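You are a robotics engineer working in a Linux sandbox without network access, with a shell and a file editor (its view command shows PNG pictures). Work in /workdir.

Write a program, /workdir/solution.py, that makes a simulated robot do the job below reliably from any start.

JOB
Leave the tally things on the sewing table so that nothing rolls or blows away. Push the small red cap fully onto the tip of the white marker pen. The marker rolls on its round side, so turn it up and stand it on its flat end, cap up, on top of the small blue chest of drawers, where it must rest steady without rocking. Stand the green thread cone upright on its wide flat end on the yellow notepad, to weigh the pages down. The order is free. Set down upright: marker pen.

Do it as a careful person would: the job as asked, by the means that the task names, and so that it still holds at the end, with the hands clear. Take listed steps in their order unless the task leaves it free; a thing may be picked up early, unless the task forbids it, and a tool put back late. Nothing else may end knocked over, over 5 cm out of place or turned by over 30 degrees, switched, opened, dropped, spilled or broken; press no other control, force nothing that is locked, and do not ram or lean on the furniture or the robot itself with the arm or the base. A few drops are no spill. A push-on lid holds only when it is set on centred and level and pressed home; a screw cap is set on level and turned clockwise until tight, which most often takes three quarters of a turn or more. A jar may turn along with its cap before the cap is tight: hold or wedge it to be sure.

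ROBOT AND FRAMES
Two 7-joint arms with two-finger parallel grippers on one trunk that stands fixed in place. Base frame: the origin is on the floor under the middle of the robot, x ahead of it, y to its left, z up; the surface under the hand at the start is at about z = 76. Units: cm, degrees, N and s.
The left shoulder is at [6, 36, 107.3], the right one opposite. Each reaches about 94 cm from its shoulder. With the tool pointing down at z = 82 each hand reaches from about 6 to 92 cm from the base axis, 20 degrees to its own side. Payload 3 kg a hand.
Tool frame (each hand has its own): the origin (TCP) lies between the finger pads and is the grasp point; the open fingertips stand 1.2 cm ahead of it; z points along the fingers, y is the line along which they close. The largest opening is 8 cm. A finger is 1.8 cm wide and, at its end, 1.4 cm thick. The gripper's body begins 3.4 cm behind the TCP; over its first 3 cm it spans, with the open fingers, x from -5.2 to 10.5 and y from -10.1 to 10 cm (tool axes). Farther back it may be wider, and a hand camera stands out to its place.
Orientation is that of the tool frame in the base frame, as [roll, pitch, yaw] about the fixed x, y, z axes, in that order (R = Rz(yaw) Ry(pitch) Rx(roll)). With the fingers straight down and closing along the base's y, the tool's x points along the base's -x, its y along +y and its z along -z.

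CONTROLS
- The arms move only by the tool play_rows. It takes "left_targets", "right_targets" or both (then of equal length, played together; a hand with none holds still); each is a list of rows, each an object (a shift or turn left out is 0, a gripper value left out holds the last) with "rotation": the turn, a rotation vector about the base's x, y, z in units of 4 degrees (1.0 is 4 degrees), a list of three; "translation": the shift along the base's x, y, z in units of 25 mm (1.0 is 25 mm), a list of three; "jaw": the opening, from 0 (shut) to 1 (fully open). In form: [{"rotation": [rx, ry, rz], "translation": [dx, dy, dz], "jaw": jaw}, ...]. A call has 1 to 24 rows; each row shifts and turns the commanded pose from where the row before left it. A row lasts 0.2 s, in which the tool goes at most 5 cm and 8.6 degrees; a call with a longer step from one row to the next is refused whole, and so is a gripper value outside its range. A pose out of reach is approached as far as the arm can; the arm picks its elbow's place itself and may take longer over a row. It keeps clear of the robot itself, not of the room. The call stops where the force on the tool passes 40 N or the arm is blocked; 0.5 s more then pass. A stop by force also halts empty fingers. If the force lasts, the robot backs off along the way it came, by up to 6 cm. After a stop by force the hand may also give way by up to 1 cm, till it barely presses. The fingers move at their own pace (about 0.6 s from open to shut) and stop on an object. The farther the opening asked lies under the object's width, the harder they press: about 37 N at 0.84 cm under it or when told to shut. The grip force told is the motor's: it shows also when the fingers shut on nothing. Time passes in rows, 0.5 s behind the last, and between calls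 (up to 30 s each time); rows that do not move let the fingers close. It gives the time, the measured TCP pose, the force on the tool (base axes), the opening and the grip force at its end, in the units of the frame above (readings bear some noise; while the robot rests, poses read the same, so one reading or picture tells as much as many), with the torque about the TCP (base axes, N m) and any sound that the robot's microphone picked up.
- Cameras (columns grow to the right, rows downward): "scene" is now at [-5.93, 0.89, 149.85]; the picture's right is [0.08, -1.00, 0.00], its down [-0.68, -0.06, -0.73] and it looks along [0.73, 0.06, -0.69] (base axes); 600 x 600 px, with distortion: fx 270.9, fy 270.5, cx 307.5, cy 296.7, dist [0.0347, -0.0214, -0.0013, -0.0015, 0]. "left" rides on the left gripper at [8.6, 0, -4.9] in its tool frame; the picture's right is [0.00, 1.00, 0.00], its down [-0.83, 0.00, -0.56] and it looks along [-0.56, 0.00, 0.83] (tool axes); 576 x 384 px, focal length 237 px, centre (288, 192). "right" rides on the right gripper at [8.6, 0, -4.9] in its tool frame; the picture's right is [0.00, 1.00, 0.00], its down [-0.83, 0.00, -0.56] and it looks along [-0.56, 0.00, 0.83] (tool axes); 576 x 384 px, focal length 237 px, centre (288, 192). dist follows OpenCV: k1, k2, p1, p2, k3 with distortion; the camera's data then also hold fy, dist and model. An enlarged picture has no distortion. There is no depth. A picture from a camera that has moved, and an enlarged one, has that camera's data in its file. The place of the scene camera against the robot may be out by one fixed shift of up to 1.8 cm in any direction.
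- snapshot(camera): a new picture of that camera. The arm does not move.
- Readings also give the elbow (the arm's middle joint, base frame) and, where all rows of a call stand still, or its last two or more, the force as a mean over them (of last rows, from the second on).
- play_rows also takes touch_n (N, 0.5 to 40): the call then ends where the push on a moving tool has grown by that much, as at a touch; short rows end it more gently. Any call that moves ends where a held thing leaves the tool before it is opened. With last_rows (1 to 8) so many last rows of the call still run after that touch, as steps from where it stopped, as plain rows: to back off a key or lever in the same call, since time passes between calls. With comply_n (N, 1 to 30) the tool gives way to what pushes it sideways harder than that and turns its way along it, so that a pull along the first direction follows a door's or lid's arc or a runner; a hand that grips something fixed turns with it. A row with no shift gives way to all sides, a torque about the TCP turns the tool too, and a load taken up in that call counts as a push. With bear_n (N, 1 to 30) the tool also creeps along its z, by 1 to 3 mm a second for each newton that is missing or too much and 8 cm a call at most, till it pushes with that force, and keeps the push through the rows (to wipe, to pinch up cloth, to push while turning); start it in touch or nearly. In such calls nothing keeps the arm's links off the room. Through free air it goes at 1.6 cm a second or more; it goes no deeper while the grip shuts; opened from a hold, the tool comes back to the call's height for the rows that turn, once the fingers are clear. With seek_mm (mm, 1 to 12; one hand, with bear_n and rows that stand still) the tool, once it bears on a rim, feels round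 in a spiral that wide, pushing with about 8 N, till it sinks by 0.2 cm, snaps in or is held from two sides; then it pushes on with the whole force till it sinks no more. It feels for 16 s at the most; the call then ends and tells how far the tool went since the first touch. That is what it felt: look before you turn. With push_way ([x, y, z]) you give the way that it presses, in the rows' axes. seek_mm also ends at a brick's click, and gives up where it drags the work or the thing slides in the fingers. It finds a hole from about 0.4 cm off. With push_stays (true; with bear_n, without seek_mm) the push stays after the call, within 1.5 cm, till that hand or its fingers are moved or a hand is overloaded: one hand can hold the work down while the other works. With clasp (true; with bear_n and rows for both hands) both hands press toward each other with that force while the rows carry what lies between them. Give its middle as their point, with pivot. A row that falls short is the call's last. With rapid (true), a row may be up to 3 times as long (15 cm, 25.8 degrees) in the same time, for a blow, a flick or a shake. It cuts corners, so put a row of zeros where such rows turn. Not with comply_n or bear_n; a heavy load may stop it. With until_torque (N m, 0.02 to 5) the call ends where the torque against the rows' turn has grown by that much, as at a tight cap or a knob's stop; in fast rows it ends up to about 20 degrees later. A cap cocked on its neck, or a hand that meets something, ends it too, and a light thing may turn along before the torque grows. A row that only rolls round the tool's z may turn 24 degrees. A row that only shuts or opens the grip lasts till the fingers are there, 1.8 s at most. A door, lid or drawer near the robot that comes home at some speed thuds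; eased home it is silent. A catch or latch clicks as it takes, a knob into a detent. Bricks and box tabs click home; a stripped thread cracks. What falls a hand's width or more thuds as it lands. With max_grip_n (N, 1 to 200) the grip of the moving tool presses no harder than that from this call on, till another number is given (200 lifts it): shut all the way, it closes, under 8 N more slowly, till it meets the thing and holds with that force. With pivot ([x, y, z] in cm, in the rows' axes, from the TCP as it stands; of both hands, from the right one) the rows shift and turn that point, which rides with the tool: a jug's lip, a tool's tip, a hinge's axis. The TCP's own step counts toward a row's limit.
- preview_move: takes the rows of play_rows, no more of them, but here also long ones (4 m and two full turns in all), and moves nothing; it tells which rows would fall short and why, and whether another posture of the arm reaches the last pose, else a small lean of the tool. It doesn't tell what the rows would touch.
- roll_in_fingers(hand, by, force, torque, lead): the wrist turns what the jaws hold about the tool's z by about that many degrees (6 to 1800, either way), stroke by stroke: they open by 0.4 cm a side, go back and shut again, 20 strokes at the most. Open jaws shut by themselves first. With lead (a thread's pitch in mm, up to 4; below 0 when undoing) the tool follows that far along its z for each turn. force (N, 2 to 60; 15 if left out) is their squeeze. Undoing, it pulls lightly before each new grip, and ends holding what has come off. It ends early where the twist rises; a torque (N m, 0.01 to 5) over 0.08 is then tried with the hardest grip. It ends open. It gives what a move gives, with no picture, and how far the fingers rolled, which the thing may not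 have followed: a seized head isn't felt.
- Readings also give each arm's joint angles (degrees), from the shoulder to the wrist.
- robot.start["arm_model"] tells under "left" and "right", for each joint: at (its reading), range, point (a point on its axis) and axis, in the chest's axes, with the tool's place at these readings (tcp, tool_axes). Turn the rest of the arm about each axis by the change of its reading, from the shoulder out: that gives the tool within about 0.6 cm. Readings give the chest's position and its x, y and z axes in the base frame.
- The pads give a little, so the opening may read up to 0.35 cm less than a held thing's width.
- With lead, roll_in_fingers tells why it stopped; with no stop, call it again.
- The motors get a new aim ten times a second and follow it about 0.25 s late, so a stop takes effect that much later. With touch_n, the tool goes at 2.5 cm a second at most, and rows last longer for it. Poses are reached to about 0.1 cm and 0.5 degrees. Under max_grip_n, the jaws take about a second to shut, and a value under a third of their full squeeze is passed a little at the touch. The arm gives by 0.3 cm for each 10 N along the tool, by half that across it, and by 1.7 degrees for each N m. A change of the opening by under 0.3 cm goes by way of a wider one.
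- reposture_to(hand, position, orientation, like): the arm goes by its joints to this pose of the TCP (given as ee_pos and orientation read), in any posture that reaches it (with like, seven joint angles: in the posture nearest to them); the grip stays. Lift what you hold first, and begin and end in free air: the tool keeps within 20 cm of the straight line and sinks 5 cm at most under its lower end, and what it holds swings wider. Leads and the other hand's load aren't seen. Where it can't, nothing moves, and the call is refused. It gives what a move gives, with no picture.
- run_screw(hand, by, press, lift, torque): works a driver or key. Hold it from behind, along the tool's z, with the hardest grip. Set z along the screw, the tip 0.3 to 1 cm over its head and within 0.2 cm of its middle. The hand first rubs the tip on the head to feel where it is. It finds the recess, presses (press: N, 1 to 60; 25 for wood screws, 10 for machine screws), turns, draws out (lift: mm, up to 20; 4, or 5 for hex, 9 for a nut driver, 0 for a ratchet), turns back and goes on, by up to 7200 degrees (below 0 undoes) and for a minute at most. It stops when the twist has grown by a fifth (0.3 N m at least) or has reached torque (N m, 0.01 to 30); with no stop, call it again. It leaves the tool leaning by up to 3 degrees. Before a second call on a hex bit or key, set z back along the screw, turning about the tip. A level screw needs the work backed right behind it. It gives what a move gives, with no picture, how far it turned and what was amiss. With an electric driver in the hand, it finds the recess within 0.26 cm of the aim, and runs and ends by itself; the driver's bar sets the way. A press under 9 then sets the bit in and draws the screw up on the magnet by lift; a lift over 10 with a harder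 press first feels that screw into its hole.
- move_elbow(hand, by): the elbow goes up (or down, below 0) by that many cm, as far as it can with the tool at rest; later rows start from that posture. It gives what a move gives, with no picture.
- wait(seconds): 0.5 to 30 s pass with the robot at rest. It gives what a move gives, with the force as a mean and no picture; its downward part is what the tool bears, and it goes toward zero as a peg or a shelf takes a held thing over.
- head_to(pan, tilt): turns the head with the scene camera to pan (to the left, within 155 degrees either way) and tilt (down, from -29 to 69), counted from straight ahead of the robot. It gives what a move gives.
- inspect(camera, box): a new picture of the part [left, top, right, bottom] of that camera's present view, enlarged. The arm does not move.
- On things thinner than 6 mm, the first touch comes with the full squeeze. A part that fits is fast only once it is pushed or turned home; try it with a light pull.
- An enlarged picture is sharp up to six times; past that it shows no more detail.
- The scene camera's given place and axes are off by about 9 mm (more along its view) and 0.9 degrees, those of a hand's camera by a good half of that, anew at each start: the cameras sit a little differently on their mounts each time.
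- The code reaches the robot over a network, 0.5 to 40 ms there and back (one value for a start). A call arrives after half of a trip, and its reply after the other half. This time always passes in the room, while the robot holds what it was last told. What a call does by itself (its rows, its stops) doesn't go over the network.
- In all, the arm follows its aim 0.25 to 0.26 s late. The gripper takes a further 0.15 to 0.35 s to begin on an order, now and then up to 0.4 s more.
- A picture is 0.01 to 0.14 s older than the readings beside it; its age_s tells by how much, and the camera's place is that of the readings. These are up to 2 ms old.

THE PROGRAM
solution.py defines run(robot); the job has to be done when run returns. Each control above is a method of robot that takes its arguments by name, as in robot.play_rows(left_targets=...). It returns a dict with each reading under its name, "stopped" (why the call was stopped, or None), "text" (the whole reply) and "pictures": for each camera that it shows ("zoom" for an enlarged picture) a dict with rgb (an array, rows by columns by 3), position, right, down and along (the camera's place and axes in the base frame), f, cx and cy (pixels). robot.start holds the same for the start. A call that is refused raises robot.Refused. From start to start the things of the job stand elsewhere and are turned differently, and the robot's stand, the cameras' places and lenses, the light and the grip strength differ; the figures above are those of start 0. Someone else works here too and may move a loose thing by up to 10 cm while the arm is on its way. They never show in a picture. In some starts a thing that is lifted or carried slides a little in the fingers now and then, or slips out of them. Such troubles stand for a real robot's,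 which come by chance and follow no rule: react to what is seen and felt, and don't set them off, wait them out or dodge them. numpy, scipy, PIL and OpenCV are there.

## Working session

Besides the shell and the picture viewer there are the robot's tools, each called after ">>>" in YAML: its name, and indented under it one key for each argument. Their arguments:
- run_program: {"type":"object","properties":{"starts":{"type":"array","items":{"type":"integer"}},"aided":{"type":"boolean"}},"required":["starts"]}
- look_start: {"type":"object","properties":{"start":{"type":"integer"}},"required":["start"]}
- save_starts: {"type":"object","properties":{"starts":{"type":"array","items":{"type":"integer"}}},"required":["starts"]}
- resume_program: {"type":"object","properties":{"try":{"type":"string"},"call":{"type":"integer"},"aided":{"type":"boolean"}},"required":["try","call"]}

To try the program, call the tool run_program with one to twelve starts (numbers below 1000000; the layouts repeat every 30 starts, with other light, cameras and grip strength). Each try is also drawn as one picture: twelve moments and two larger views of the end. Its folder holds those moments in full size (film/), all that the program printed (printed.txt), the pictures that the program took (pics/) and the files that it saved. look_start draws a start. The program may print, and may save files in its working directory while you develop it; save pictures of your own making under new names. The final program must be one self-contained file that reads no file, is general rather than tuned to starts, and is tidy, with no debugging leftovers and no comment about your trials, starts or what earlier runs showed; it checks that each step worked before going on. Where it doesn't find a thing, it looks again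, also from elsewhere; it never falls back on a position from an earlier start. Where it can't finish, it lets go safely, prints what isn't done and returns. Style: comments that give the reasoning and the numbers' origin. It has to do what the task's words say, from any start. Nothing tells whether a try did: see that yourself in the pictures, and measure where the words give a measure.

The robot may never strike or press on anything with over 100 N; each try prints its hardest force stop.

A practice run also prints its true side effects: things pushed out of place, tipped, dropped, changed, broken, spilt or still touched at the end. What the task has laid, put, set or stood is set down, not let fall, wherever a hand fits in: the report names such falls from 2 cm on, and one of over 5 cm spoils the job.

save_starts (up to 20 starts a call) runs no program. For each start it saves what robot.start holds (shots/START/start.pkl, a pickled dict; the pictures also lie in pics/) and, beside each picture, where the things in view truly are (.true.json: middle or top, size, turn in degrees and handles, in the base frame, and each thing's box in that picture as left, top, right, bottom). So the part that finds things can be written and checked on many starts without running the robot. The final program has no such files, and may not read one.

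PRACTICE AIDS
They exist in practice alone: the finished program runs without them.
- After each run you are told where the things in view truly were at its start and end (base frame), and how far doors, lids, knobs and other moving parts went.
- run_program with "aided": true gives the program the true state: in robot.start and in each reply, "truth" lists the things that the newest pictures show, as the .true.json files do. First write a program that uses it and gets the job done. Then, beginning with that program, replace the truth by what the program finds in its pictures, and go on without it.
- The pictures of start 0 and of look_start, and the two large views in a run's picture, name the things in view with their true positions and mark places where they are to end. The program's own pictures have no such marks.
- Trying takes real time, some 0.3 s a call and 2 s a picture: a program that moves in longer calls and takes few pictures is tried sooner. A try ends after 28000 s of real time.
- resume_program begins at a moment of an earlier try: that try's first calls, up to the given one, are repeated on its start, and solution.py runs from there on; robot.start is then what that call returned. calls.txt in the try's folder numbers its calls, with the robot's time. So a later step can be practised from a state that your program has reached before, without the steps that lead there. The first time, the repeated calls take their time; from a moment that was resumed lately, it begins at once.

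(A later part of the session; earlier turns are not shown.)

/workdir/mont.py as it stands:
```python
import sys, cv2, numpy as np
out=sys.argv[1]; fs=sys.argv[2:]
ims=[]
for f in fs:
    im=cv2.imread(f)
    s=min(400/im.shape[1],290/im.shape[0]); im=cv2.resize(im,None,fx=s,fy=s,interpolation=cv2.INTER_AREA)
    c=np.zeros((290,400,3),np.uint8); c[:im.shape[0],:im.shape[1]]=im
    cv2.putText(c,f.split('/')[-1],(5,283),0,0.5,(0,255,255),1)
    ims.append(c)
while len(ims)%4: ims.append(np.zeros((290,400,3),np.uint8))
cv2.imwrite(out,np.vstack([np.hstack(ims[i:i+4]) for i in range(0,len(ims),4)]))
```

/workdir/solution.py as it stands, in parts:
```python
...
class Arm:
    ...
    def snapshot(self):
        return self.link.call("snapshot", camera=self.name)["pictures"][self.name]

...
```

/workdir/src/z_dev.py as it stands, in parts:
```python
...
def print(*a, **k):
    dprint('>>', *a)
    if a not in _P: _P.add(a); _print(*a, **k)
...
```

>>> run_program:
  starts: [3024,3025,3026,3027,3028,3029,3030,3031,3032,3033,3034,3035]

```text
start 3024: the program ran to its end; ended at 1304 s after 622 calls; force stops 0; side effects: none; picture: runs/043_start3024/film.png
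truly, at the start (base frame, cm): marker pen middle [61.9, 30.9, 76.9], turned 124.0 degrees; small parts chest middle [81.3, 24.4, 82.1], turned 153.0 degrees; green thread cone middle [57.0, -34.8, 82.0], turned -105.0 degrees; tally pad middle [77.0, -24.8, 76.4], turned -16.0 degrees; red thread cone middle [73.5, -4.0, 89.0], turned 180.0 degrees; marker cap middle [58.0, 19.8, 78.3], turned 180.0 degrees; upper parts drawer middle [80.7, 24.7, 83.7], slid to 0.0 (shut 0.0, open 11.0); handwheel middle [88.3, 19.5, 96.2], turned to 0.0 degrees (shut 0.0, open 360.0)
truly, at the end (base frame, cm): marker pen middle [70.9, 32.8, 76.9], turned -69.0 degrees; small parts chest middle [81.3, 24.4, 82.1], turned 153.0 degrees; green thread cone middle [77.0, -26.0, 82.8], turned -151.0 degrees; tally pad middle [77.0, -24.8, 76.4], turned -16.0 degrees; red thread cone middle [73.5, -4.0, 89.0], turned 180.0 degrees; marker cap middle [62.7, 20.5, 78.3], turned -43.0 degrees
truly, parts that move: upper parts drawer slides from 0 (shut) to 110 (open) mm: 0 at the start, 0 to 0 on the way, -0 at the end; handwheel turns from 0 (shut) to 360 (open) degrees: 0 at the start, 0 to 0 on the way, 0 at the end; lower parts drawer slides from 0 (shut) to 110 (open) mm: 0 at the start, 0 to 0 on the way, 0 at the end; reverse lever turns from 0 (shut) to 25 (open) degrees: -0 at the start, -0 to -0 on the way, -0 at the end; stitch length dial turns from -105 (shut) to 105 (open) degrees: -15 at the start, -15 to -15 on the way, -15 at the end; bobbin winder latch turns from -35 (shut) to 10 (open) degrees: -35 at the start, -35 to -35 on the way, -35 at the end; power switch turns from -40 (shut) to 40 (open) degrees: 40 at the start, 40 to 40 on the way, 40 at the end;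 speed dial turns from -90 (shut) to 90 (open) degrees: 0 at the start, 0 to 0 on the way, 0 at the end
Setback: the cap is no longer in the fingers.
Setback: the capped marker met no surface where it was to stand.
Setback: the capped marker is no longer in the fingers.
Setback: there is no free way for the left hand.
Setback: the fingers shut to 0.0 cm, which is not the capped marker's width.
Setback: the fingers shut to 0.0 cm, which is not the capped marker's width.
Setback: the capped marker has been moved.
Setback: the capped marker met no surface where it was to stand.
Setback: the capped marker was never where the last look had shown it.
Setback: the capped marker was never where the last look had shown it.
Setback: the capped marker was never where the last look had shown it.
Setback: the capped marker was never where the last look had shown it.
Setback: the capped marker was never where the last look had shown it.
Setback: the capped marker has been moved.
Setback: the capped marker has been moved.
Setback: the capped marker was never where the last look had shown it.
Setback: the capped marker was never where the last look had shown it.
Setback: the capped marker was never where the last look had shown it.
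Not done: the marker does not stand capped on the chest.

start 3025: the program ran to its end; ended at 192 s after 127 calls; force stops 0; side effects: none; picture: runs/043_start3025/film.png
truly, at the start (base frame, cm): marker pen middle [66.8, 30.9, 76.9], turned 124.0 degrees; small parts chest middle [85.1, 29.2, 82.1], turned -170.0 degrees; green thread cone middle [62.2, -28.8, 82.0], turned -103.0 degrees; tally pad middle [83.0, -26.0, 76.4], turned -90.0 degrees; red thread cone middle [78.5, -4.0, 89.0], turned -180.0 degrees; marker cap middle [63.0, 19.8, 78.3], turned -180.0 degrees; upper parts drawer middle [84.4, 29.1, 83.7], slid to 0.0 (shut 0.0, open 11.0)
truly, at the end (base frame, cm): marker pen middle [83.9, 29.1, 94.3], turned -90.0 degrees; small parts chest middle [85.1, 29.2, 82.1], turned -170.0 degrees; green thread cone middle [81.8, -26.2, 82.8], turned -164.0 degrees; tally pad middle [83.0, -26.0, 76.4], turned -90.0 degrees; red thread cone middle [78.5, -4.0, 89.0], turned -180.0 degrees; marker cap middle [83.8, 29.0, 99.3], turned 124.0 degrees; upper parts drawer middle [84.4, 29.1, 83.7], slid to 0.0 (shut 0.0, open 11.0)
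truly, parts that move: upper parts drawer slides from 0 (shut) to 110 (open) mm: 0 at the start, 0 to 0 on the way, 0 at the end; lower parts drawer slides from 0 (shut) to 110 (open) mm: 0 at the start, 0 to 0 on the way, 0 at the end; handwheel turns from 0 (shut) to 360 (open) degrees: 0 at the start, 0 to 0 on the way, 0 at the end; reverse lever turns from 0 (shut) to 25 (open) degrees: -0 at the start, -0 to -0 on the way, -0 at the end; stitch length dial turns from -105 (shut) to 105 (open) degrees: -15 at the start, -15 to -15 on the way, -15 at the end; bobbin winder latch turns from -35 (shut) to 10 (open) degrees: -35 at the start, -35 to -35 on the way, -35 at the end; bobbin winder spindle turns from 0 (shut) to 360 (open) degrees: 0 at the start, 0 to 0 on the way, 0 at the end
Done.

start 3026: the program ran to its end; ended at 208 s after 133 calls; force stops 0; side effects: none; picture: runs/043_start3026/film.png
truly, at the start (base frame, cm): marker pen middle [66.8, 35.9, 76.9], turned 124.0 degrees; small parts chest middle [83.5, 15.7, 82.1], turned 98.0 degrees; green thread cone middle [61.6, -9.2, 82.0], turned 38.0 degrees; tally pad middle [82.2, -23.4, 76.4], turned -174.0 degrees; marker cap middle [63.0, 24.8, 78.3], turned -180.0 degrees; red thread cone middle [78.5, 1.0, 89.0], turned -180.0 degrees
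truly, at the end (base frame, cm): marker pen middle [83.6, 15.8, 94.3], turned -83.0 degrees; small parts chest middle [83.5, 15.7, 82.1], turned 98.0 degrees; green thread cone middle [82.2, -22.7, 82.8], turned 8.0 degrees; tally pad middle [82.2, -23.4, 76.4], turned -174.0 degrees; red thread cone middle [78.5, 1.0, 89.0], turned -180.0 degrees; marker cap middle [83.8, 15.7, 99.3], turned -125.0 degrees
truly, parts that move: upper parts drawer slides from 0 (shut) to 110 (open) mm: 0 at the start, 0 to 0 on the way, 0 at the end; lower parts drawer slides from 0 (shut) to 110 (open) mm: 0 at the start, 0 to 0 on the way, 0 at the end; handwheel turns from 0 (shut) to 360 (open) degrees: 0 at the start, 0 to 0 on the way, 0 at the end; reverse lever turns from 0 (shut) to 25 (open) degrees: -0 at the start, -0 to -0 on the way, -0 at the end; stitch length dial turns from -105 (shut) to 105 (open) degrees: -15 at the start, -15 to -15 on the way, -15 at the end; bobbin winder latch turns from -35 (shut) to 10 (open) degrees: -35 at the start, -35 to -35 on the way, -35 at the end; bobbin winder spindle turns from 0 (shut) to 360 (open) degrees: 0 at the start, 0 to 0 on the way, 0 at the end; needle lamp switch turns from -40 (shut) to 40 (open) degrees: -40 at the start, -40 to -40 on the way, -40 at the end
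Done.

start 3027: the program ran to its end; ended at 218 s after 146 calls; force stops 0; side effects: none; picture: runs/043_start3027/film.png
truly, at the start (base frame, cm): marker pen middle [61.9, 30.9, 76.9], turned 124.0 degrees; small parts chest middle [78.4, 25.6, 82.1], turned -90.0 degrees; green thread cone middle [62.3, -14.0, 82.0], turned -26.0 degrees; tally pad middle [79.9, -20.4, 76.4], turned 3.0 degrees; red thread cone middle [73.5, -4.0, 89.0], turned 180.0 degrees; marker cap middle [58.0, 19.8, 78.3], turned 180.0 degrees; upper parts drawer middle [78.4, 24.8, 83.7], slid to 0.0 (shut 0.0, open 11.0); handwheel middle [88.3, 19.5, 96.2], turned to 0.0 degrees (shut 0.0, open 360.0); lower parts drawer middle [78.4, 24.8, 77.9], slid to 0.0 (shut 0.0, open 11.0); bobbin winder latch middle [93.3, 16.9, 102.0], turned to -35.0 degrees (shut -35.0, open 10.0); stitch length dial middle [96.5, 25.6, 92.8], turned to -15.0 degrees (shut -105.0, open 105.0)
truly, at the end (base frame, cm): marker pen middle [79.0, 25.8, 94.3], turned 130.0 degrees; small parts chest middle [78.4, 25.6, 82.1], turned -90.0 degrees; green thread cone middle [79.8, -21.7, 82.8], turned -55.0 degrees; tally pad middle [79.9, -20.4, 76.4], turned 3.0 degrees; marker cap middle [78.9, 25.7, 99.3], turned 142.0 degrees; red thread cone middle [73.5, -4.0, 89.0], turned 180.0 degrees; upper parts drawer middle [78.4, 24.8, 83.7], slid to 0.0 (shut 0.0, open 11.0); handwheel middle [88.3, 19.5, 96.2], turned to 0.0 degrees (shut 0.0, open 360.0); bobbin winder latch middle [93.3, 16.9, 102.0], turned to -35.0 degrees (shut -35.0, open 10.0); lower parts drawer middle [78.4, 24.8, 77.9], slid to 0.0 (shut 0.0, open 11.0); bobbin winder spindle middle [96.5, 17.4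, 101.4], turned to 0.0 degrees (shut 0.0, open 360.0); stitch length dial middle [96.5, 25.6, 92.8], turned to -15.0 degrees (shut -105.0, open 105.0)
truly, parts that move: upper parts drawer slides from 0 (shut) to 110 (open) mm: 0 at the start, 0 to 0 on the way, 0 at the end; handwheel turns from 0 (shut) to 360 (open) degrees: 0 at the start, 0 to 0 on the way, 0 at the end; lower parts drawer slides from 0 (shut) to 110 (open) mm: 0 at the start, 0 to 0 on the way, 0 at the end; bobbin winder latch turns from -35 (shut) to 10 (open) degrees: -35 at the start, -35 to -35 on the way, -35 at the end; stitch length dial turns from -105 (shut) to 105 (open) degrees: -15 at the start, -15 to -15 on the way, -15 at the end; bobbin winder spindle turns from 0 (shut) to 360 (open) degrees: 0 at the start, 0 to 0 on the way, 0 at the end; reverse lever turns from 0 (shut) to 25 (open) degrees: -0 at the start, -0 to -0 on the way, -0 at the end; power switch turns from -40 (shut) to 40 (open) degrees: 40 at the start, 40 to 40 on the way, 40 at the end
Setback: the green cone slid to the fingertips.
Done.

start 3028: the program ran to its end; ended at 251 s after 158 calls; force stops 0; side effects: none; picture: runs/043_start3028/film.png
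truly, at the start (base frame, cm): marker pen middle [61.9, 30.9, 76.9], turned 124.0 degrees; small parts chest middle [77.3, 14.7, 82.1], turned -88.0 degrees; green thread cone middle [55.8, -32.6, 82.0], turned -38.0 degrees; tally pad middle [73.4, -26.1, 76.4], turned -176.0 degrees; marker cap middle [58.0, 19.8, 78.3], turned 180.0 degrees; red thread cone middle [73.5, -4.0, 89.0], turned 180.0 degrees; upper parts drawer middle [77.3, 13.9, 83.7], slid to 0.0 (shut 0.0, open 11.0); handwheel middle [88.3, 19.5, 96.2], turned to 0.0 degrees (shut 0.0, open 360.0); lower parts drawer middle [77.3, 13.9, 77.9], slid to 0.0 (shut 0.0, open 11.0)
truly, at the end (base frame, cm): marker pen middle [77.4, 14.6, 94.3], turned -45.0 degrees; small parts chest middle [77.3, 14.7, 82.1], turned -88.0 degrees; green thread cone middle [73.3, -25.5, 82.8], turned -60.0 degrees; tally pad middle [73.4, -26.1, 76.4], turned -176.0 degrees; marker cap middle [77.6, 14.6, 99.3], turned -102.0 degrees; red thread cone middle [73.5, -4.0, 89.0], turned 180.0 degrees; upper parts drawer middle [77.3, 13.9, 83.7], slid to 0.0 (shut 0.0, open 11.0); handwheel middle [88.3, 19.5, 96.2], turned to 0.0 degrees (shut 0.0, open 360.0); lower parts drawer middle [77.3, 13.9, 77.9], slid to 0.0 (shut 0.0, open 11.0)
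truly, parts that move: upper parts drawer slides from 0 (shut) to 110 (open) mm: 0 at the start, 0 to 0 on the way, 0 at the end; handwheel turns from 0 (shut) to 360 (open) degrees: 0 at the start, 0 to 0 on the way, 0 at the end; lower parts drawer slides from 0 (shut) to 110 (open) mm: 0 at the start, 0 to 0 on the way, 0 at the end; reverse lever turns from 0 (shut) to 25 (open) degrees: -0 at the start, -0 to -0 on the way, -0 at the end; stitch length dial turns from -105 (shut) to 105 (open) degrees: -15 at the start, -15 to -15 on the way, -15 at the end; speed dial turns from -90 (shut) to 90 (open) degrees: 0 at the start, 0 to 0 on the way, 0 at the end
Setback: the green cone slid to the fingertips.
Done.

start 3029: the program ran to its end; ended at 225 s after 150 calls; force stops 0; side effects: none; picture: runs/043_start3029/film.png
truly, at the start (base frame, cm): marker pen middle [61.9, 25.9, 76.9], turned 124.0 degrees; small parts chest middle [80.5, 18.0, 82.1], turned -85.0 degrees; green thread cone middle [57.0, -36.2, 82.0], turned 29.0 degrees; tally pad middle [89.4, -31.9, 76.4], turned -6.0 degrees; marker cap middle [58.0, 14.8, 78.3], turned 180.0 degrees; red thread cone middle [73.5, -9.0, 89.0], turned 180.0 degrees; upper parts drawer middle [80.6, 17.2, 83.7], slid to 0.0 (shut 0.0, open 11.0); handwheel middle [88.3, 14.5, 96.2], turned to 0.0 degrees (shut 0.0, open 360.0); lower parts drawer middle [80.6, 17.2, 77.9], slid to 0.0 (shut 0.0, open 11.0); bobbin winder latch middle [93.3, 11.9, 102.0], turned to -35.0 degrees (shut -35.0, open 10.0)
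truly, at the end (base frame, cm): marker pen middle [80.1, 18.1, 94.3], turned 89.0 degrees; small parts chest middle [80.5, 18.0, 82.1], turned -85.0 degrees; green thread cone middle [89.2, -32.9, 82.8], turned -30.0 degrees; tally pad middle [89.4, -31.9, 76.4], turned -6.0 degrees; marker cap middle [79.9, 18.1, 99.3], turned 109.0 degrees; red thread cone middle [73.5, -9.0, 89.0], turned 180.0 degrees; upper parts drawer middle [80.6, 17.2, 83.7], slid to 0.0 (shut 0.0, open 11.0); handwheel middle [88.3, 14.5, 96.2], turned to 0.0 degrees (shut 0.0, open 360.0); lower parts drawer middle [80.6, 17.2, 77.9], slid to 0.0 (shut 0.0, open 11.0); bobbin winder latch middle [93.3, 11.9, 102.0], turned to -35.0 degrees (shut -35.0, open 10.0)
truly, parts that move: upper parts drawer slides from 0 (shut) to 110 (open) mm: 0 at the start, 0 to 0 on the way, 0 at the end; handwheel turns from 0 (shut) to 360 (open) degrees: 0 at the start, 0 to 0 on the way, 0 at the end; lower parts drawer slides from 0 (shut) to 110 (open) mm: 0 at the start, 0 to 0 on the way, 0 at the end; bobbin winder latch turns from -35 (shut) to 10 (open) degrees: -35 at the start, -35 to -35 on the way, -35 at the end; reverse lever turns from 0 (shut) to 25 (open) degrees: -0 at the start, -0 to -0 on the way, -0 at the end; stitch length dial turns from -105 (shut) to 105 (open) degrees: -15 at the start, -15 to -15 on the way, -15 at the end
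Setback: the fingers touched something on their way to the marker pen.
Done.

start 3030: the program ran to its end; ended at 193 s after 130 calls; force stops 0; side effects: none; picture: runs/043_start3030/film.png
truly, at the start (base frame, cm): marker pen middle [61.9, 25.9, 76.9], turned 124.0 degrees; small parts chest middle [79.3, 28.1, 82.1], turned -99.0 degrees; green thread cone middle [54.9, -26.2, 82.0], turned -90.0 degrees; tally pad middle [77.0, -28.2, 76.4], turned 179.0 degrees; marker cap middle [58.0, 14.8, 78.3], turned 180.0 degrees; red thread cone middle [73.5, -9.0, 89.0], turned 180.0 degrees; upper parts drawer middle [79.2, 27.3, 83.7], slid to 0.0 (shut 0.0, open 11.0); handwheel middle [88.3, 14.5, 96.2], turned to 0.0 degrees (shut 0.0, open 360.0); lower parts drawer middle [79.2, 27.3, 77.9], slid to 0.0 (shut 0.0, open 11.0); bobbin winder latch middle [93.3, 11.9, 102.0], turned to -35.0 degrees (shut -35.0, open 10.0)
truly, at the end (base frame, cm): marker pen middle [79.5, 29.0, 94.3], turned 111.0 degrees; small parts chest middle [79.3, 28.1, 82.1], turned -99.0 degrees; green thread cone middle [76.6, -27.5, 82.8], turned -135.0 degrees; tally pad middle [77.0, -28.2, 76.4], turned 179.0 degrees; marker cap middle [79.3, 29.1, 99.3], turned 69.0 degrees; red thread cone middle [73.5, -9.0, 89.0], turned 180.0 degrees; upper parts drawer middle [79.2, 27.3, 83.7], slid to 0.0 (shut 0.0, open 11.0); handwheel middle [88.3, 14.5, 96.2], turned to 0.0 degrees (shut 0.0, open 360.0); speed dial middle [93.9, 18.5, 103.7], turned to 0.0 degrees (shut -90.0, open 90.0); bobbin winder latch middle [93.3, 11.9, 102.0], turned to -35.0 degrees (shut -35.0, open 10.0)
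truly, parts that move: upper parts drawer slides from 0 (shut) to 110 (open) mm: 0 at the start, 0 to 0 on the way, 0 at the end; handwheel turns from 0 (shut) to 360 (open) degrees: 0 at the start, 0 to 0 on the way, 0 at the end; lower parts drawer slides from 0 (shut) to 110 (open) mm: 0 at the start, 0 to 0 on the way, 0 at the end; bobbin winder latch turns from -35 (shut) to 10 (open) degrees: -35 at the start, -35 to -35 on the way, -35 at the end; reverse lever turns from 0 (shut) to 25 (open) degrees: -0 at the start, -0 to -0 on the way, -0 at the end; stitch length dial turns from -105 (shut) to 105 (open) degrees: -15 at the start, -15 to -15 on the way, -15 at the end; speed dial turns from -90 (shut) to 90 (open) degrees: 0 at the start, 0 to 0 on the way, 0 at the end
Done.

start 3031: the program ran to its end; ended at 224 s after 142 calls; force stops 0; side effects: none; picture: runs/043_start3031/film.png
truly, at the start (base frame, cm): marker pen middle [61.9, 30.9, 76.9], turned 124.0 degrees; small parts chest middle [78.5, 12.6, 82.1], turned 126.0 degrees; green thread cone middle [55.0, -27.3, 82.0], turned -87.0 degrees; tally pad middle [81.7, -22.1, 76.4], turned -177.0 degrees; marker cap middle [58.0, 19.8, 78.3], turned 180.0 degrees; red thread cone middle [73.5, -4.0, 89.0], turned 180.0 degrees; upper parts drawer middle [78.1, 13.2, 83.7], slid to 0.0 (shut 0.0, open 11.0); lower parts drawer middle [78.1, 13.2, 77.9], slid to 0.0 (shut 0.0, open 11.0); handwheel middle [88.3, 19.5, 96.2], turned to 0.0 degrees (shut 0.0, open 360.0)
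truly, at the end (base frame, cm): marker pen middle [78.1, 12.8, 94.3], turned -79.0 degrees; small parts chest middle [78.5, 12.6, 82.1], turned 126.0 degrees; green thread cone middle [82.1, -21.1, 82.8], turned -132.0 degrees; tally pad middle [81.7, -22.1, 76.4], turned -177.0 degrees; marker cap middle [78.2, 12.7, 99.3], turned -113.0 degrees; red thread cone middle [73.5, -4.0, 89.0], turned 180.0 degrees; upper parts drawer middle [78.1, 13.2, 83.7], slid to 0.0 (shut 0.0, open 11.0); handwheel middle [88.3, 19.5, 96.2], turned to 0.0 degrees (shut 0.0, open 360.0); lower parts drawer middle [78.1, 13.2, 77.9], slid to 0.0 (shut 0.0, open 11.0)
truly, parts that move: upper parts drawer slides from 0 (shut) to 110 (open) mm: 0 at the start, 0 to 0 on the way, 0 at the end; lower parts drawer slides from 0 (shut) to 110 (open) mm: 0 at the start, 0 to 0 on the way, 0 at the end; handwheel turns from 0 (shut) to 360 (open) degrees: 0 at the start, 0 to 0 on the way, 0 at the end; reverse lever turns from 0 (shut) to 25 (open) degrees: -0 at the start, -0 to -0 on the way, -0 at the end; stitch length dial turns from -105 (shut) to 105 (open) degrees: -15 at the start, -15 to -15 on the way, -15 at the end; power switch turns from -40 (shut) to 40 (open) degrees: 40 at the start, 40 to 40 on the way, 40 at the end; bobbin winder latch turns from -35 (shut) to 10 (open) degrees: -35 at the start, -35 to -35 on the way, -35 at the end; needle lamp switch turns from -40 (shut) to 40 (open) degrees: -40 at the start, -40 to -40 on the way, -40 at the end
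Done.

start 3032: the program ran to its end; ended at 379 s after 250 calls; force stops 0; side effects: none; picture: runs/043_start3032/film.png
truly, at the start (base frame, cm): marker pen middle [66.9, 25.9, 76.9], turned 124.0 degrees; small parts chest middle [83.1, 5.2, 82.1], turned -179.0 degrees; green thread cone middle [62.7, -40.8, 82.0], turned -163.0 degrees; tally pad middle [94.3, -33.2, 76.4], turned -175.0 degrees; marker cap middle [63.0, 14.8, 78.3], turned 180.0 degrees; red thread cone middle [78.5, -9.0, 89.0], turned 180.0 degrees; handwheel middle [93.3, 14.5, 96.2], turned to 0.0 degrees (shut 0.0, open 360.0); upper parts drawer middle [82.4, 5.2, 83.7], slid to 0.0 (shut 0.0, open 11.0); bobbin winder latch middle [98.3, 11.8, 102.0], turned to -35.0 degrees (shut -35.0, open 10.0)
truly, at the end (base frame, cm): marker pen middle [81.1, 5.0, 94.3], turned -85.0 degrees; small parts chest middle [83.1, 5.2, 82.1], turned -179.0 degrees; green thread cone middle [94.3, -32.3, 82.8], turned 148.0 degrees; tally pad middle [94.3, -33.2, 76.4], turned -175.0 degrees; marker cap middle [81.0, 5.1, 99.3], turned 53.0 degrees; red thread cone middle [78.5, -9.0, 89.0], turned 180.0 degrees; handwheel middle [93.3, 14.5, 96.2], turned to 0.0 degrees (shut 0.0, open 360.0); speed dial middle [98.9, 18.5, 103.7], turned to 0.0 degrees (shut -90.0, open 90.0); bobbin winder latch middle [98.3, 11.8, 102.0], turned to -35.0 degrees (shut -35.0, open 10.0); upper parts drawer middle [82.4, 5.2, 83.7], slid to 0.0 (shut 0.0, open 11.0)
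truly, parts that move: handwheel turns from 0 (shut) to 360 (open) degrees: 0 at the start, 0 to 0 on the way, 0 at the end; upper parts drawer slides from 0 (shut) to 110 (open) mm: 0 at the start, 0 to 0 on the way, 0 at the end; bobbin winder latch turns from -35 (shut) to 10 (open) degrees: -35 at the start, -35 to -35 on the way, -35 at the end; lower parts drawer slides from 0 (shut) to 110 (open) mm: 0 at the start, 0 to 0 on the way, 0 at the end; reverse lever turns from 0 (shut) to 25 (open) degrees: -0 at the start, -0 to -0 on the way, -0 at the end; stitch length dial turns from -105 (shut) to 105 (open) degrees: -15 at the start, -15 to -15 on the way, -15 at the end; bobbin winder spindle turns from 0 (shut) to 360 (open) degrees: 0 at the start, 0 to 0 on the way, 0 at the end; speed dial turns from -90 (shut) to 90 (open) degrees: 0 at the start, 0 to 0 on the way, 0 at the end
Setback: the green cone does not show in the fingers as it should.
Setback: the green cone slid to the fingertips.
Setback: the marker pen is no longer in the fingers.
Setback: the cap does not show in the fingers as it should.
Done.

start 3033: the program ran to its end; ended at 259 s after 171 calls; force stops 0; side effects: none; picture: runs/043_start3033/film.png
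truly, at the start (base frame, cm): marker pen middle [61.9, 35.9, 76.9], turned 124.0 degrees; small parts chest middle [79.4, 24.6, 82.1], turned 80.0 degrees; green thread cone middle [59.2, -25.9, 82.0], turned 170.0 degrees; tally pad middle [78.5, -18.4, 76.4], turned 13.0 degrees; marker cap middle [58.0, 24.8, 78.3], turned 180.0 degrees; red thread cone middle [73.5, 1.0, 89.0], turned 180.0 degrees; upper parts drawer middle [79.5, 25.3, 83.7], slid to 0.0 (shut 0.0, open 11.0); handwheel middle [88.3, 24.5, 96.2], turned to 0.0 degrees (shut 0.0, open 360.0); lower parts drawer middle [79.5, 25.3, 77.9], slid to 0.0 (shut 0.0, open 11.0)
truly, at the end (base frame, cm): marker pen middle [79.5, 24.3, 94.3], turned -34.0 degrees; small parts chest middle [79.4, 24.6, 82.1], turned 80.0 degrees; green thread cone middle [72.6, -21.5, 82.8], turned 136.0 degrees; tally pad middle [78.5, -18.4, 76.4], turned 13.0 degrees; marker cap middle [79.7, 24.2, 99.3], turned -113.0 degrees; red thread cone middle [73.5, 1.0, 89.0], turned 180.0 degrees; upper parts drawer middle [79.5, 25.3, 83.7], slid to 0.0 (shut 0.0, open 11.0); handwheel middle [88.3, 24.5, 96.2], turned to 0.0 degrees (shut 0.0, open 360.0)
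truly, parts that move: upper parts drawer slides from 0 (shut) to 110 (open) mm: 0 at the start, 0 to 0 on the way, 0 at the end; handwheel turns from 0 (shut) to 360 (open) degrees: 0 at the start, 0 to 0 on the way, 0 at the end; lower parts drawer slides from 0 (shut) to 110 (open) mm: 0 at the start, 0 to 0 on the way, 0 at the end; reverse lever turns from 0 (shut) to 25 (open) degrees: -0 at the start, -0 to -0 on the way, -0 at the end; stitch length dial turns from -105 (shut) to 105 (open) degrees: -15 at the start, -15 to -15 on the way, -15 at the end; bobbin winder latch turns from -35 (shut) to 10 (open) degrees: -35 at the start, -35 to -35 on the way, -35 at the end; speed dial turns from -90 (shut) to 90 (open) degrees: 0 at the start, 0 to 0 on the way, 0 at the end; bobbin winder spindle turns from 0 (shut) to 360 (open) degrees: 0 at the start, 0 to 0 on the way, 0 at the end
Setback: the green cone slid to the fingertips.
Setback: the green cone slid to the fingertips.
Setback: the green cone does not show in the fingers as it should.
Setback: the marker pen has been moved.
Done.

start 3034: the program ran to its end; ended at 191 s after 124 calls; force stops 0; side effects: none; picture: runs/043_start3034/film.png
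truly, at the start (base frame, cm): marker pen middle [61.9, 30.9, 76.9], turned 124.0 degrees; small parts chest middle [81.9, 20.8, 82.1], turned -96.0 degrees; green thread cone middle [56.0, -16.7, 82.0], turned 17.0 degrees; tally pad middle [75.3, -28.9, 76.4], turned 5.0 degrees; marker cap middle [58.0, 19.8, 78.3], turned 180.0 degrees; red thread cone middle [73.5, -4.0, 89.0], turned 180.0 degrees; upper parts drawer middle [81.8, 20.0, 83.7], slid to 0.0 (shut 0.0, open 11.0); handwheel middle [88.3, 19.5, 96.2], turned to 0.0 degrees (shut 0.0, open 360.0); lower parts drawer middle [81.8, 20.0, 77.9], slid to 0.0 (shut 0.0, open 11.0); bobbin winder latch middle [93.3, 16.9, 102.0], turned to -35.0 degrees (shut -35.0, open 10.0)
truly, at the end (base frame, cm): marker pen middle [82.3, 20.9, 94.3], turned -137.0 degrees; small parts chest middle [81.9, 20.8, 82.1], turned -96.0 degrees; green thread cone middle [75.8, -30.1, 82.8], turned -28.0 degrees; tally pad middle [75.3, -28.9, 76.4], turned 5.0 degrees; marker cap middle [82.2, 20.9, 99.3], turned 107.0 degrees; red thread cone middle [73.5, -4.0, 89.0], turned 180.0 degrees; handwheel middle [88.3, 19.5, 96.2], turned to 0.0 degrees (shut 0.0, open 360.0); upper parts drawer middle [81.8, 20.0, 83.7], slid to 0.0 (shut 0.0, open 11.0); bobbin winder latch middle [93.3, 16.9, 102.0], turned to -35.0 degrees (shut -35.0, open 10.0)
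truly, parts that move: upper parts drawer slides from 0 (shut) to 110 (open) mm: 0 at the start, 0 to 0 on the way, 0 at the end; handwheel turns from 0 (shut) to 360 (open) degrees: 0 at the start, 0 to 0 on the way, 0 at the end; lower parts drawer slides from 0 (shut) to 110 (open) mm: 0 at the start, 0 to 0 on the way, 0 at the end; bobbin winder latch turns from -35 (shut) to 10 (open) degrees: -35 at the start, -35 to -35 on the way, -35 at the end; reverse lever turns from 0 (shut) to 25 (open) degrees: -0 at the start, -0 to -0 on the way, -0 at the end; stitch length dial turns from -105 (shut) to 105 (open) degrees: -15 at the start, -15 to -15 on the way, -15 at the end
Done.

start 3035: the program ran to its end; ended at 189 s after 133 calls; force stops 0; side effects: none; picture: runs/043_start3035/film.png
truly, at the start (base frame, cm): marker pen middle [61.9, 25.9, 76.9], turned 124.0 degrees; small parts chest middle [70.5, 8.1, 82.1], turned -1.0 degrees; green thread cone middle [60.0, -22.6, 82.0], turned -90.0 degrees; tally pad middle [85.7, -32.7, 76.4], turned 71.0 degrees; red thread cone middle [73.5, -9.0, 89.0], turned 180.0 degrees; marker cap middle [58.0, 14.8, 78.3], turned 180.0 degrees; handwheel middle [88.3, 14.5, 96.2], turned to 0.0 degrees (shut 0.0, open 360.0); bobbin winder latch middle [93.3, 11.9, 102.0], turned to -35.0 degrees (shut -35.0, open 10.0); stitch length dial middle [96.5, 20.6, 92.8], turned to -15.0 degrees (shut -105.0, open 105.0); reverse lever middle [96.3, 21.0, 86.8], turned to -0.0 degrees (shut 0.0, open 25.0)
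truly, at the end (base frame, cm): marker pen middle [70.4, 7.9, 94.3], turned -104.0 degrees; small parts chest middle [70.5, 8.1, 82.1], turned -1.0 degrees; green thread cone middle [86.7, -33.5, 82.8], turned -153.0 degrees; tally pad middle [85.7, -32.7, 76.4], turned 71.0 degrees; marker cap middle [70.3, 7.8, 99.3], turned 154.0 degrees; red thread cone middle [73.5, -9.0, 89.0], turned 180.0 degrees; handwheel middle [88.3, 14.5, 96.2], turned to 0.0 degrees (shut 0.0, open 360.0); bobbin winder latch middle [93.3, 11.9, 102.0], turned to -35.0 degrees (shut -35.0, open 10.0); stitch length dial middle [96.5, 20.6, 92.8], turned to -15.0 degrees (shut -105.0, open 105.0); reverse lever middle [96.3, 21.0, 86.8], turned to -0.0 degrees (shut 0.0, open 25.0)
truly, parts that move: handwheel turns from 0 (shut) to 360 (open) degrees: 0 at the start, 0 to 0 on the way, 0 at the end; bobbin winder latch turns from -35 (shut) to 10 (open) degrees: -35 at the start, -35 to -35 on the way, -35 at the end; stitch length dial turns from -105 (shut) to 105 (open) degrees: -15 at the start, -15 to -15 on the way, -15 at the end; reverse lever turns from 0 (shut) to 25 (open) degrees: -0 at the start, -0 to -0 on the way, -0 at the end; lower parts drawer slides from 0 (shut) to 110 (open) mm: 0 at the start, 0 to 0 on the way, 0 at the end; upper parts drawer slides from 0 (shut) to 110 (open) mm: 0 at the start, 0 to 0 on the way, 0 at the end
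Done.
```

```bash
cd /workdir; cmp <(cat src/a_head.py src/b_see.py src/c_move.py src/d_job.py) solution.py && echo same; d=runs/043_start3024; ls $d/pics | grep png | head -90 | tr '\n' ' '; echo; awk '{printf "%s:%s:%s ", $1,$2,substr($4,1,4)}' $d/calls.txt | cut -c1-3600
```

```text
same
000_left.png 000_right.png 000_scene.png 001_zoom.png 002_zoom.png 005_right.png 006_zoom.png 009_right.png 010_zoom.png 012_zoom.png 015_zoom.png 023_zoom.png 042_zoom.png 043_right.png 053_right.png 054_zoom.png 058_right.png 061_left.png 062_zoom.png 064_zoom.png 067_zoom.png 072_zoom.png 081_zoom.png 082_left.png 089_left.png 090_zoom.png 095_left.png 096_zoom.png 099_zoom.png 101_zoom.png 106_zoom.png 114_left.png 115_zoom.png 118_left.png 119_zoom.png 121_zoom.png 124_zoom.png 128_zoom.png 141_zoom.png 144_left.png 145_zoom.png 155_zoom.png 159_zoom.png 162_zoom.png 170_zoom.png 171_left.png 175_zoom.png 187_zoom.png 188_left.png 190_zoom.png 191_left.png 193_zoom.png 194_left.png 205_left.png 206_zoom.png 207_zoom.png 211_left.png 212_zoom.png 214_zoom.png 217_zoom.png 221_zoom.png 240_left.png 241_zoom.png 244_left.png 245_zoom.png 246_zoom.png 247_zoom.png 249_left.png 250_zoom.png 254_left.png 255_zoom.png 257_zoom.png 259_zoom.png 263_zoom.png 267_zoom.png 277_zoom.png 282_zoom.png 294_zoom.png 295_left.png 297_zoom.png 298_left.png 307_left.png 308_zoom.png 310_left.png 311_zoom.png 313_zoom.png 316_zoom.png 322_left.png 323_zoom.png 325_left.png 
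1:3.4:insp 2:4.3:insp 3:12.3:play 4:12.3:snap 5:13.0:insp 6:17.6:play 7:17.7:snap 8:18.3:insp 9:22.1:play 10:22.1:insp 11:25.6:play 12:25.6:insp 13:28.3:play 14:30.0:play 15:30.7:play 16:31.4:play 17:32.2:play 18:32.9:play 19:32.9:insp 20:34.8:play 21:35.5:play 22:36.3:play 23:37.0:play 24:37.7:play 25:38.4:play 26:39.1:play 27:39.9:play 28:40.6:play 29:41.3:play 30:42.0:play 31:42.7:play 32:43.5:play 33:44.2:play 34:44.9:play 35:45.6:play 36:45.6:insp 37:46.3:snap 38:47.4:play 39:48.3:play 40:50.9:play 41:53.0:play 42:54.5:play 43:56.1:play 44:58.0:play 45:58.0:snap 46:58.5:insp 47:63.6:play 48:63.6:snap 49:70.1:play 50:70.1:snap 51:70.6:insp 52:74.9:play 53:74.9:insp 54:78.3:play 55:78.4:insp 56:80.6:play 57:82.3:play 58:83.4:play 59:83.4:insp 60:85.0:play 61:86.2:play 62:87.3:play 63:88.4:play 64:89.5:play 65:90.6:play 66:91.9:play 67:91.9:insp 68:92.1:snap 69:93.5:play 70:96.9:play 71:98.2:play 72:99.7:play 73:101.6:play 74:101.6:snap 75:102.2:insp 76:112.7:play 77:115.4:play 78:115.4:snap 79:115.5:insp 80:122.9:play 81:122.9:insp 82:126.9:play 83:126.9:insp 84:130.1:play 85:131.8:play 86:133.0:play 87:133.0:insp 88:134.5:play 89:135.6:play 90:136.7:play 91:137.5:play 92:139.0:play 93:141.1:play 94:141.1:snap 95:141.7:insp 96:147.8:play 97:147.8:snap 98:148.6:insp 99:153.8:play 100:153.8:insp 101:157.8:play 102:157.8:insp 103:160.5:play 104:162.2:play 105:163.3:play 106:163.4:insp 107:165.5:play 108:166.6:play 109:167.7:play 110:168.9:play 111:170.0:play 112:171.1:play 113:172.2:play 114:173.3:play 115:174.4:play 116:175.6:play 117:175.6:insp 118:177.6:play 119:178.5:play 120:178.5:snap 121:179.0:insp 122:181.2:play 123:184.3:play 124:185.0:play 125:190.4:play 126:193.3:play 127:198.6:play 128:203.9:play 129:203.9:insp 130:205.9:play 131:207.2:play 132:208.6:play 133:208.6:insp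 134:210.3:play 135:210.4:insp 136:212.7:play 137:213.8:play 138:214.9:play 139:216.1:play 140:217.2:play 141:218.3:play 142:219.5:play 143:219.5:insp 144:220.4:snap 145:221.8:play 146:226.7:play 147:226.7:insp 148:229.2:play 149:230.5:play 150:231.6:play 151:232.8:play 152:233.9:play 153:235.0:play 154:236.1:play 155:237.2:play 156:238.3:play 157:239.5:play 158:239.5:insp 159:240.3:snap 160:242.2:play 161:242.2:insp 162:243.1:snap 163:245.2:play 164:245.2:insp 165:246.1:snap 166:247.5:play 167:252.4:play 168:253.5:play 169:258.9:play 170:264.2:play 171:265.3:play 172:266.8:play 173:271.9:play 174:271.9:snap 175:272.7:insp 176:274.1:insp 177:286.1:play 178:290.6:play 179:290.6:snap 180:291.8:insp 181:299.3:play 182:299.3:insp 183:303.9:play 184:303.9:insp 185:307.2:play 186:308.7:play 187:309.8:play 188:309.8:insp 189:314.1:play 190:315.3:play 191:316.4:play 192:317.5:play 193:318.6:play 194:319.7:play 195:320.9:play 196:322.0:play 197:323.2:play 198:324.3:play 199:325.7:play 200:326.8:play 201:328.1:play 202:329.4:play 203:330.5:play 204:332.0:play 205:334.1:play 206:334.1:snap 207:334.8:insp 208:342.8:play 209:342.8:snap 210:344.3:insp 211:347.6:insp 212:349.2:insp 213:358.2:play 214:358.2:snap 215:359.2:insp 216:370.7:play 217:373.6:play 218:373.6:snap 219:374.3:insp 220:379.6:play 221:379.6:insp 222:383.8:play 223:383.8:insp 224:386.9:play 225:388.4:play 226:389.6:play 227:389.6:insp 228:399.4:play 229:405.9:play 230:409.1:insp 231:415.7:play 232:418.4:play 233:419.6:play 234:420.7:play 235:421.8:play 236:423.1:play 237:424.2:play 238:425.3:play 239:425.3:insp 240:427.8:play 241:428.9:play 242:430.0:play 243:431.1:play 244:431.2:insp 245:433.6:play 246:434.8:play 247:435.9:play 248:437.0:play 249:438.1:play 250:439.2:play 251:440.3:play 252:441.5:play 25
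```

```bash
cd /workdir; p=runs/043_start3024/pics; python3 mont.py /tmp/m.png $p/090_zoom.png $p/101_zoom.png $p/106_zoom.png $p/114_left.png $p/115_zoom.png $p/118_left.png $p/124_zoom.png $p/128_zoom.png $p/141_zoom.png $p/144_left.png $p/145_zoom.png $p/155_zoom.png $p/159_zoom.png $p/162_zoom.png $p/170_zoom.png $p/171_left.png
```

```text
(no output)
```

View /tmp/m.png

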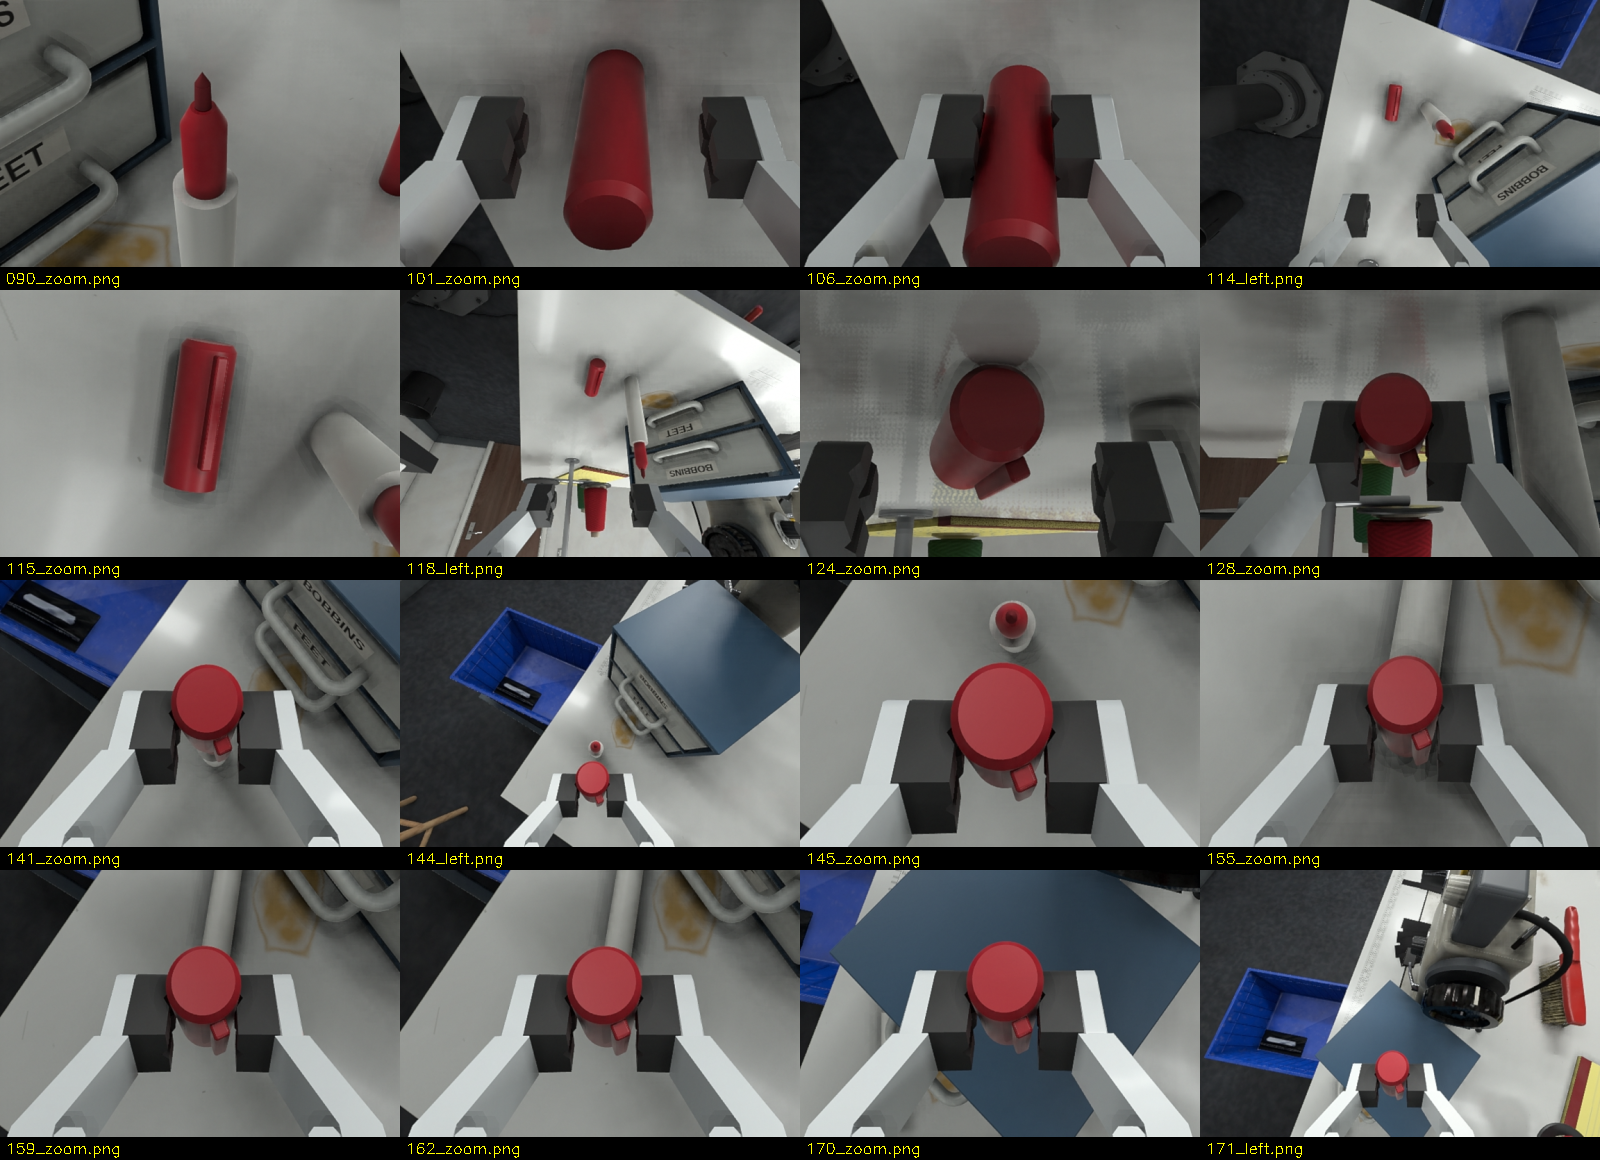

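```bash
cd /workdir; cp solution.py solution_run043.py; cat > probe.py <<'E'
def run(robot):
    s = robot.start
    print({k: s[k] for k in ("time", "left_ee_pos", "left_orientation", "left_opening", "left_grip_force", "left_force", "stopped") if k in s})
    r = robot.snapshot(camera="left")
    print([(t["name"], t["centre"], t.get("tilt"), t.get("yaw")) for t in r.get("truth", []) if "marker" in t["name"]])
    robot.inspect(camera="left", box=[216, 220, 360, 316])
E
cp probe.py solution.py
```

```text
(no output)
```

>>> resume_program:
  try: "043_start3024"
  call: 123
  aided: true

```text
start 3024: the program ran to its end; ended at 186 s after 2 calls; force stops 0; side effects: none; picture: runs/044_start3024/film.png
truly, at the start (base frame, cm): marker pen middle [61.9, 30.9, 76.9], turned 124.0 degrees; small parts chest middle [81.3, 24.4, 82.1], turned 153.0 degrees; green thread cone middle [57.0, -34.8, 82.0], turned -105.0 degrees; tally pad middle [77.0, -24.8, 76.4], turned -16.0 degrees; red thread cone middle [73.5, -4.0, 89.0], turned 180.0 degrees; marker cap middle [58.0, 19.8, 78.3], turned 180.0 degrees; upper parts drawer middle [80.7, 24.7, 83.7], slid to 0.0 (shut 0.0, open 11.0); handwheel middle [88.3, 19.5, 96.2], turned to 0.0 degrees (shut 0.0, open 360.0)
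truly, at the end (base frame, cm): marker pen middle [65.0, 30.5, 82.1], turned -105.0 degrees; small parts chest middle [81.3, 24.4, 82.1], turned 153.0 degrees; green thread cone middle [77.2, -26.1, 82.8], turned -155.0 degrees; tally pad middle [77.0, -24.8, 76.4], turned -16.0 degrees; marker cap middle [61.5, 22.3, 76.9], turned -9.0 degrees; upper parts drawer middle [80.7, 24.7, 83.7], slid to 0.0 (shut 0.0, open 11.0); lower parts drawer middle [80.7, 24.7, 77.9], slid to 0.0 (shut 0.0, open 11.0); handwheel middle [88.3, 19.5, 96.2], turned to 0.0 degrees (shut 0.0, open 360.0); red thread cone middle [73.5, -4.0, 89.0], turned 180.0 degrees; reverse lever middle [96.3, 26.0, 86.8], turned to -0.0 degrees (shut 0.0, open 25.0); bobbin winder latch middle [93.3, 16.9, 102.0], turned to -35.0 degrees (shut -35.0, open 10.0)
truly, parts that move: upper parts drawer slides from 0 (shut) to 110 (open) mm: 0 at the start, 0 to 0 on the way, 0 at the end; handwheel turns from 0 (shut) to 360 (open) degrees: 0 at the start, 0 to 0 on the way, 0 at the end; lower parts drawer slides from 0 (shut) to 110 (open) mm: 0 at the start, 0 to 0 on the way, 0 at the end; reverse lever turns from 0 (shut) to 25 (open) degrees: -0 at the start, -0 to -0 on the way, -0 at the end; stitch length dial turns from -105 (shut) to 105 (open) degrees: -15 at the start, -15 to -15 on the way, -15 at the end; bobbin winder latch turns from -35 (shut) to 10 (open) degrees: -35 at the start, -35 to -35 on the way, -35 at the end
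{'time': 185.4, 'left_ee_pos': [64.03, 30.05, 90.2], 'left_orientation': [179.5, -50.9, 30.5], 'left_opening': 0.0, 'left_grip_force': 19.0, 'left_force': [-0.4, 0.0, -0.8], 'stopped': None}
[('marker pen', [65.0, 30.5, 82.1], 0, -105.0), ('marker cap', [61.5, 22.3, 76.9], 90, -9.0)]
```

>>> resume_program:
  try: "043_start3024"
  call: 125
  aided: true

```text
start 3024: the program ran to its end; ended at 192 s after 2 calls; force stops 0; side effects: none; picture: runs/045_start3024/film.png
truly, at the start (base frame, cm): marker pen middle [61.9, 30.9, 76.9], turned 124.0 degrees; small parts chest middle [81.3, 24.4, 82.1], turned 153.0 degrees; green thread cone middle [57.0, -34.8, 82.0], turned -105.0 degrees; tally pad middle [77.0, -24.8, 76.4], turned -16.0 degrees; red thread cone middle [73.5, -4.0, 89.0], turned 180.0 degrees; marker cap middle [58.0, 19.8, 78.3], turned 180.0 degrees; upper parts drawer middle [80.7, 24.7, 83.7], slid to 0.0 (shut 0.0, open 11.0); handwheel middle [88.3, 19.5, 96.2], turned to 0.0 degrees (shut 0.0, open 360.0)
truly, at the end (base frame, cm): marker pen middle [65.0, 30.5, 82.1], turned -105.0 degrees; small parts chest middle [81.3, 24.4, 82.1], turned 153.0 degrees; green thread cone middle [77.2, -26.1, 82.8], turned -155.0 degrees; tally pad middle [77.0, -24.8, 76.4], turned -16.0 degrees; marker cap middle [61.5, 22.3, 76.9], turned -9.0 degrees; upper parts drawer middle [80.7, 24.7, 83.7], slid to 0.0 (shut 0.0, open 11.0); lower parts drawer middle [80.7, 24.7, 77.9], slid to 0.0 (shut 0.0, open 11.0); handwheel middle [88.3, 19.5, 96.2], turned to 0.0 degrees (shut 0.0, open 360.0); red thread cone middle [73.5, -4.0, 89.0], turned 180.0 degrees; reverse lever middle [96.3, 26.0, 86.8], turned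 to -0.0 degrees (shut 0.0, open 25.0); bobbin winder latch middle [93.3, 16.9, 102.0], turned to -35.0 degrees (shut -35.0, open 10.0)
truly, parts that move: upper parts drawer slides from 0 (shut) to 110 (open) mm: 0 at the start, 0 to 0 on the way, 0 at the end; handwheel turns from 0 (shut) to 360 (open) degrees: 0 at the start, 0 to 0 on the way, 0 at the end; lower parts drawer slides from 0 (shut) to 110 (open) mm: 0 at the start, 0 to 0 on the way, 0 at the end; reverse lever turns from 0 (shut) to 25 (open) degrees: -0 at the start, -0 to -0 on the way, -0 at the end; bobbin winder latch turns from -35 (shut) to 10 (open) degrees: -35 at the start, -35 to -35 on the way, -35 at the end
{'time': 191.5, 'left_ee_pos': [64.56, 30.37, 90.21], 'left_orientation': [179.3, -38.9, 30.5], 'left_opening': 0.0, 'left_grip_force': 19.0, 'left_force': [-0.3, 0.1, -0.8], 'stopped': None}
[('marker pen', [65.0, 30.5, 82.1], 0, -105.0), ('marker cap', [61.5, 22.3, 76.9], 90, -9.0)]
```

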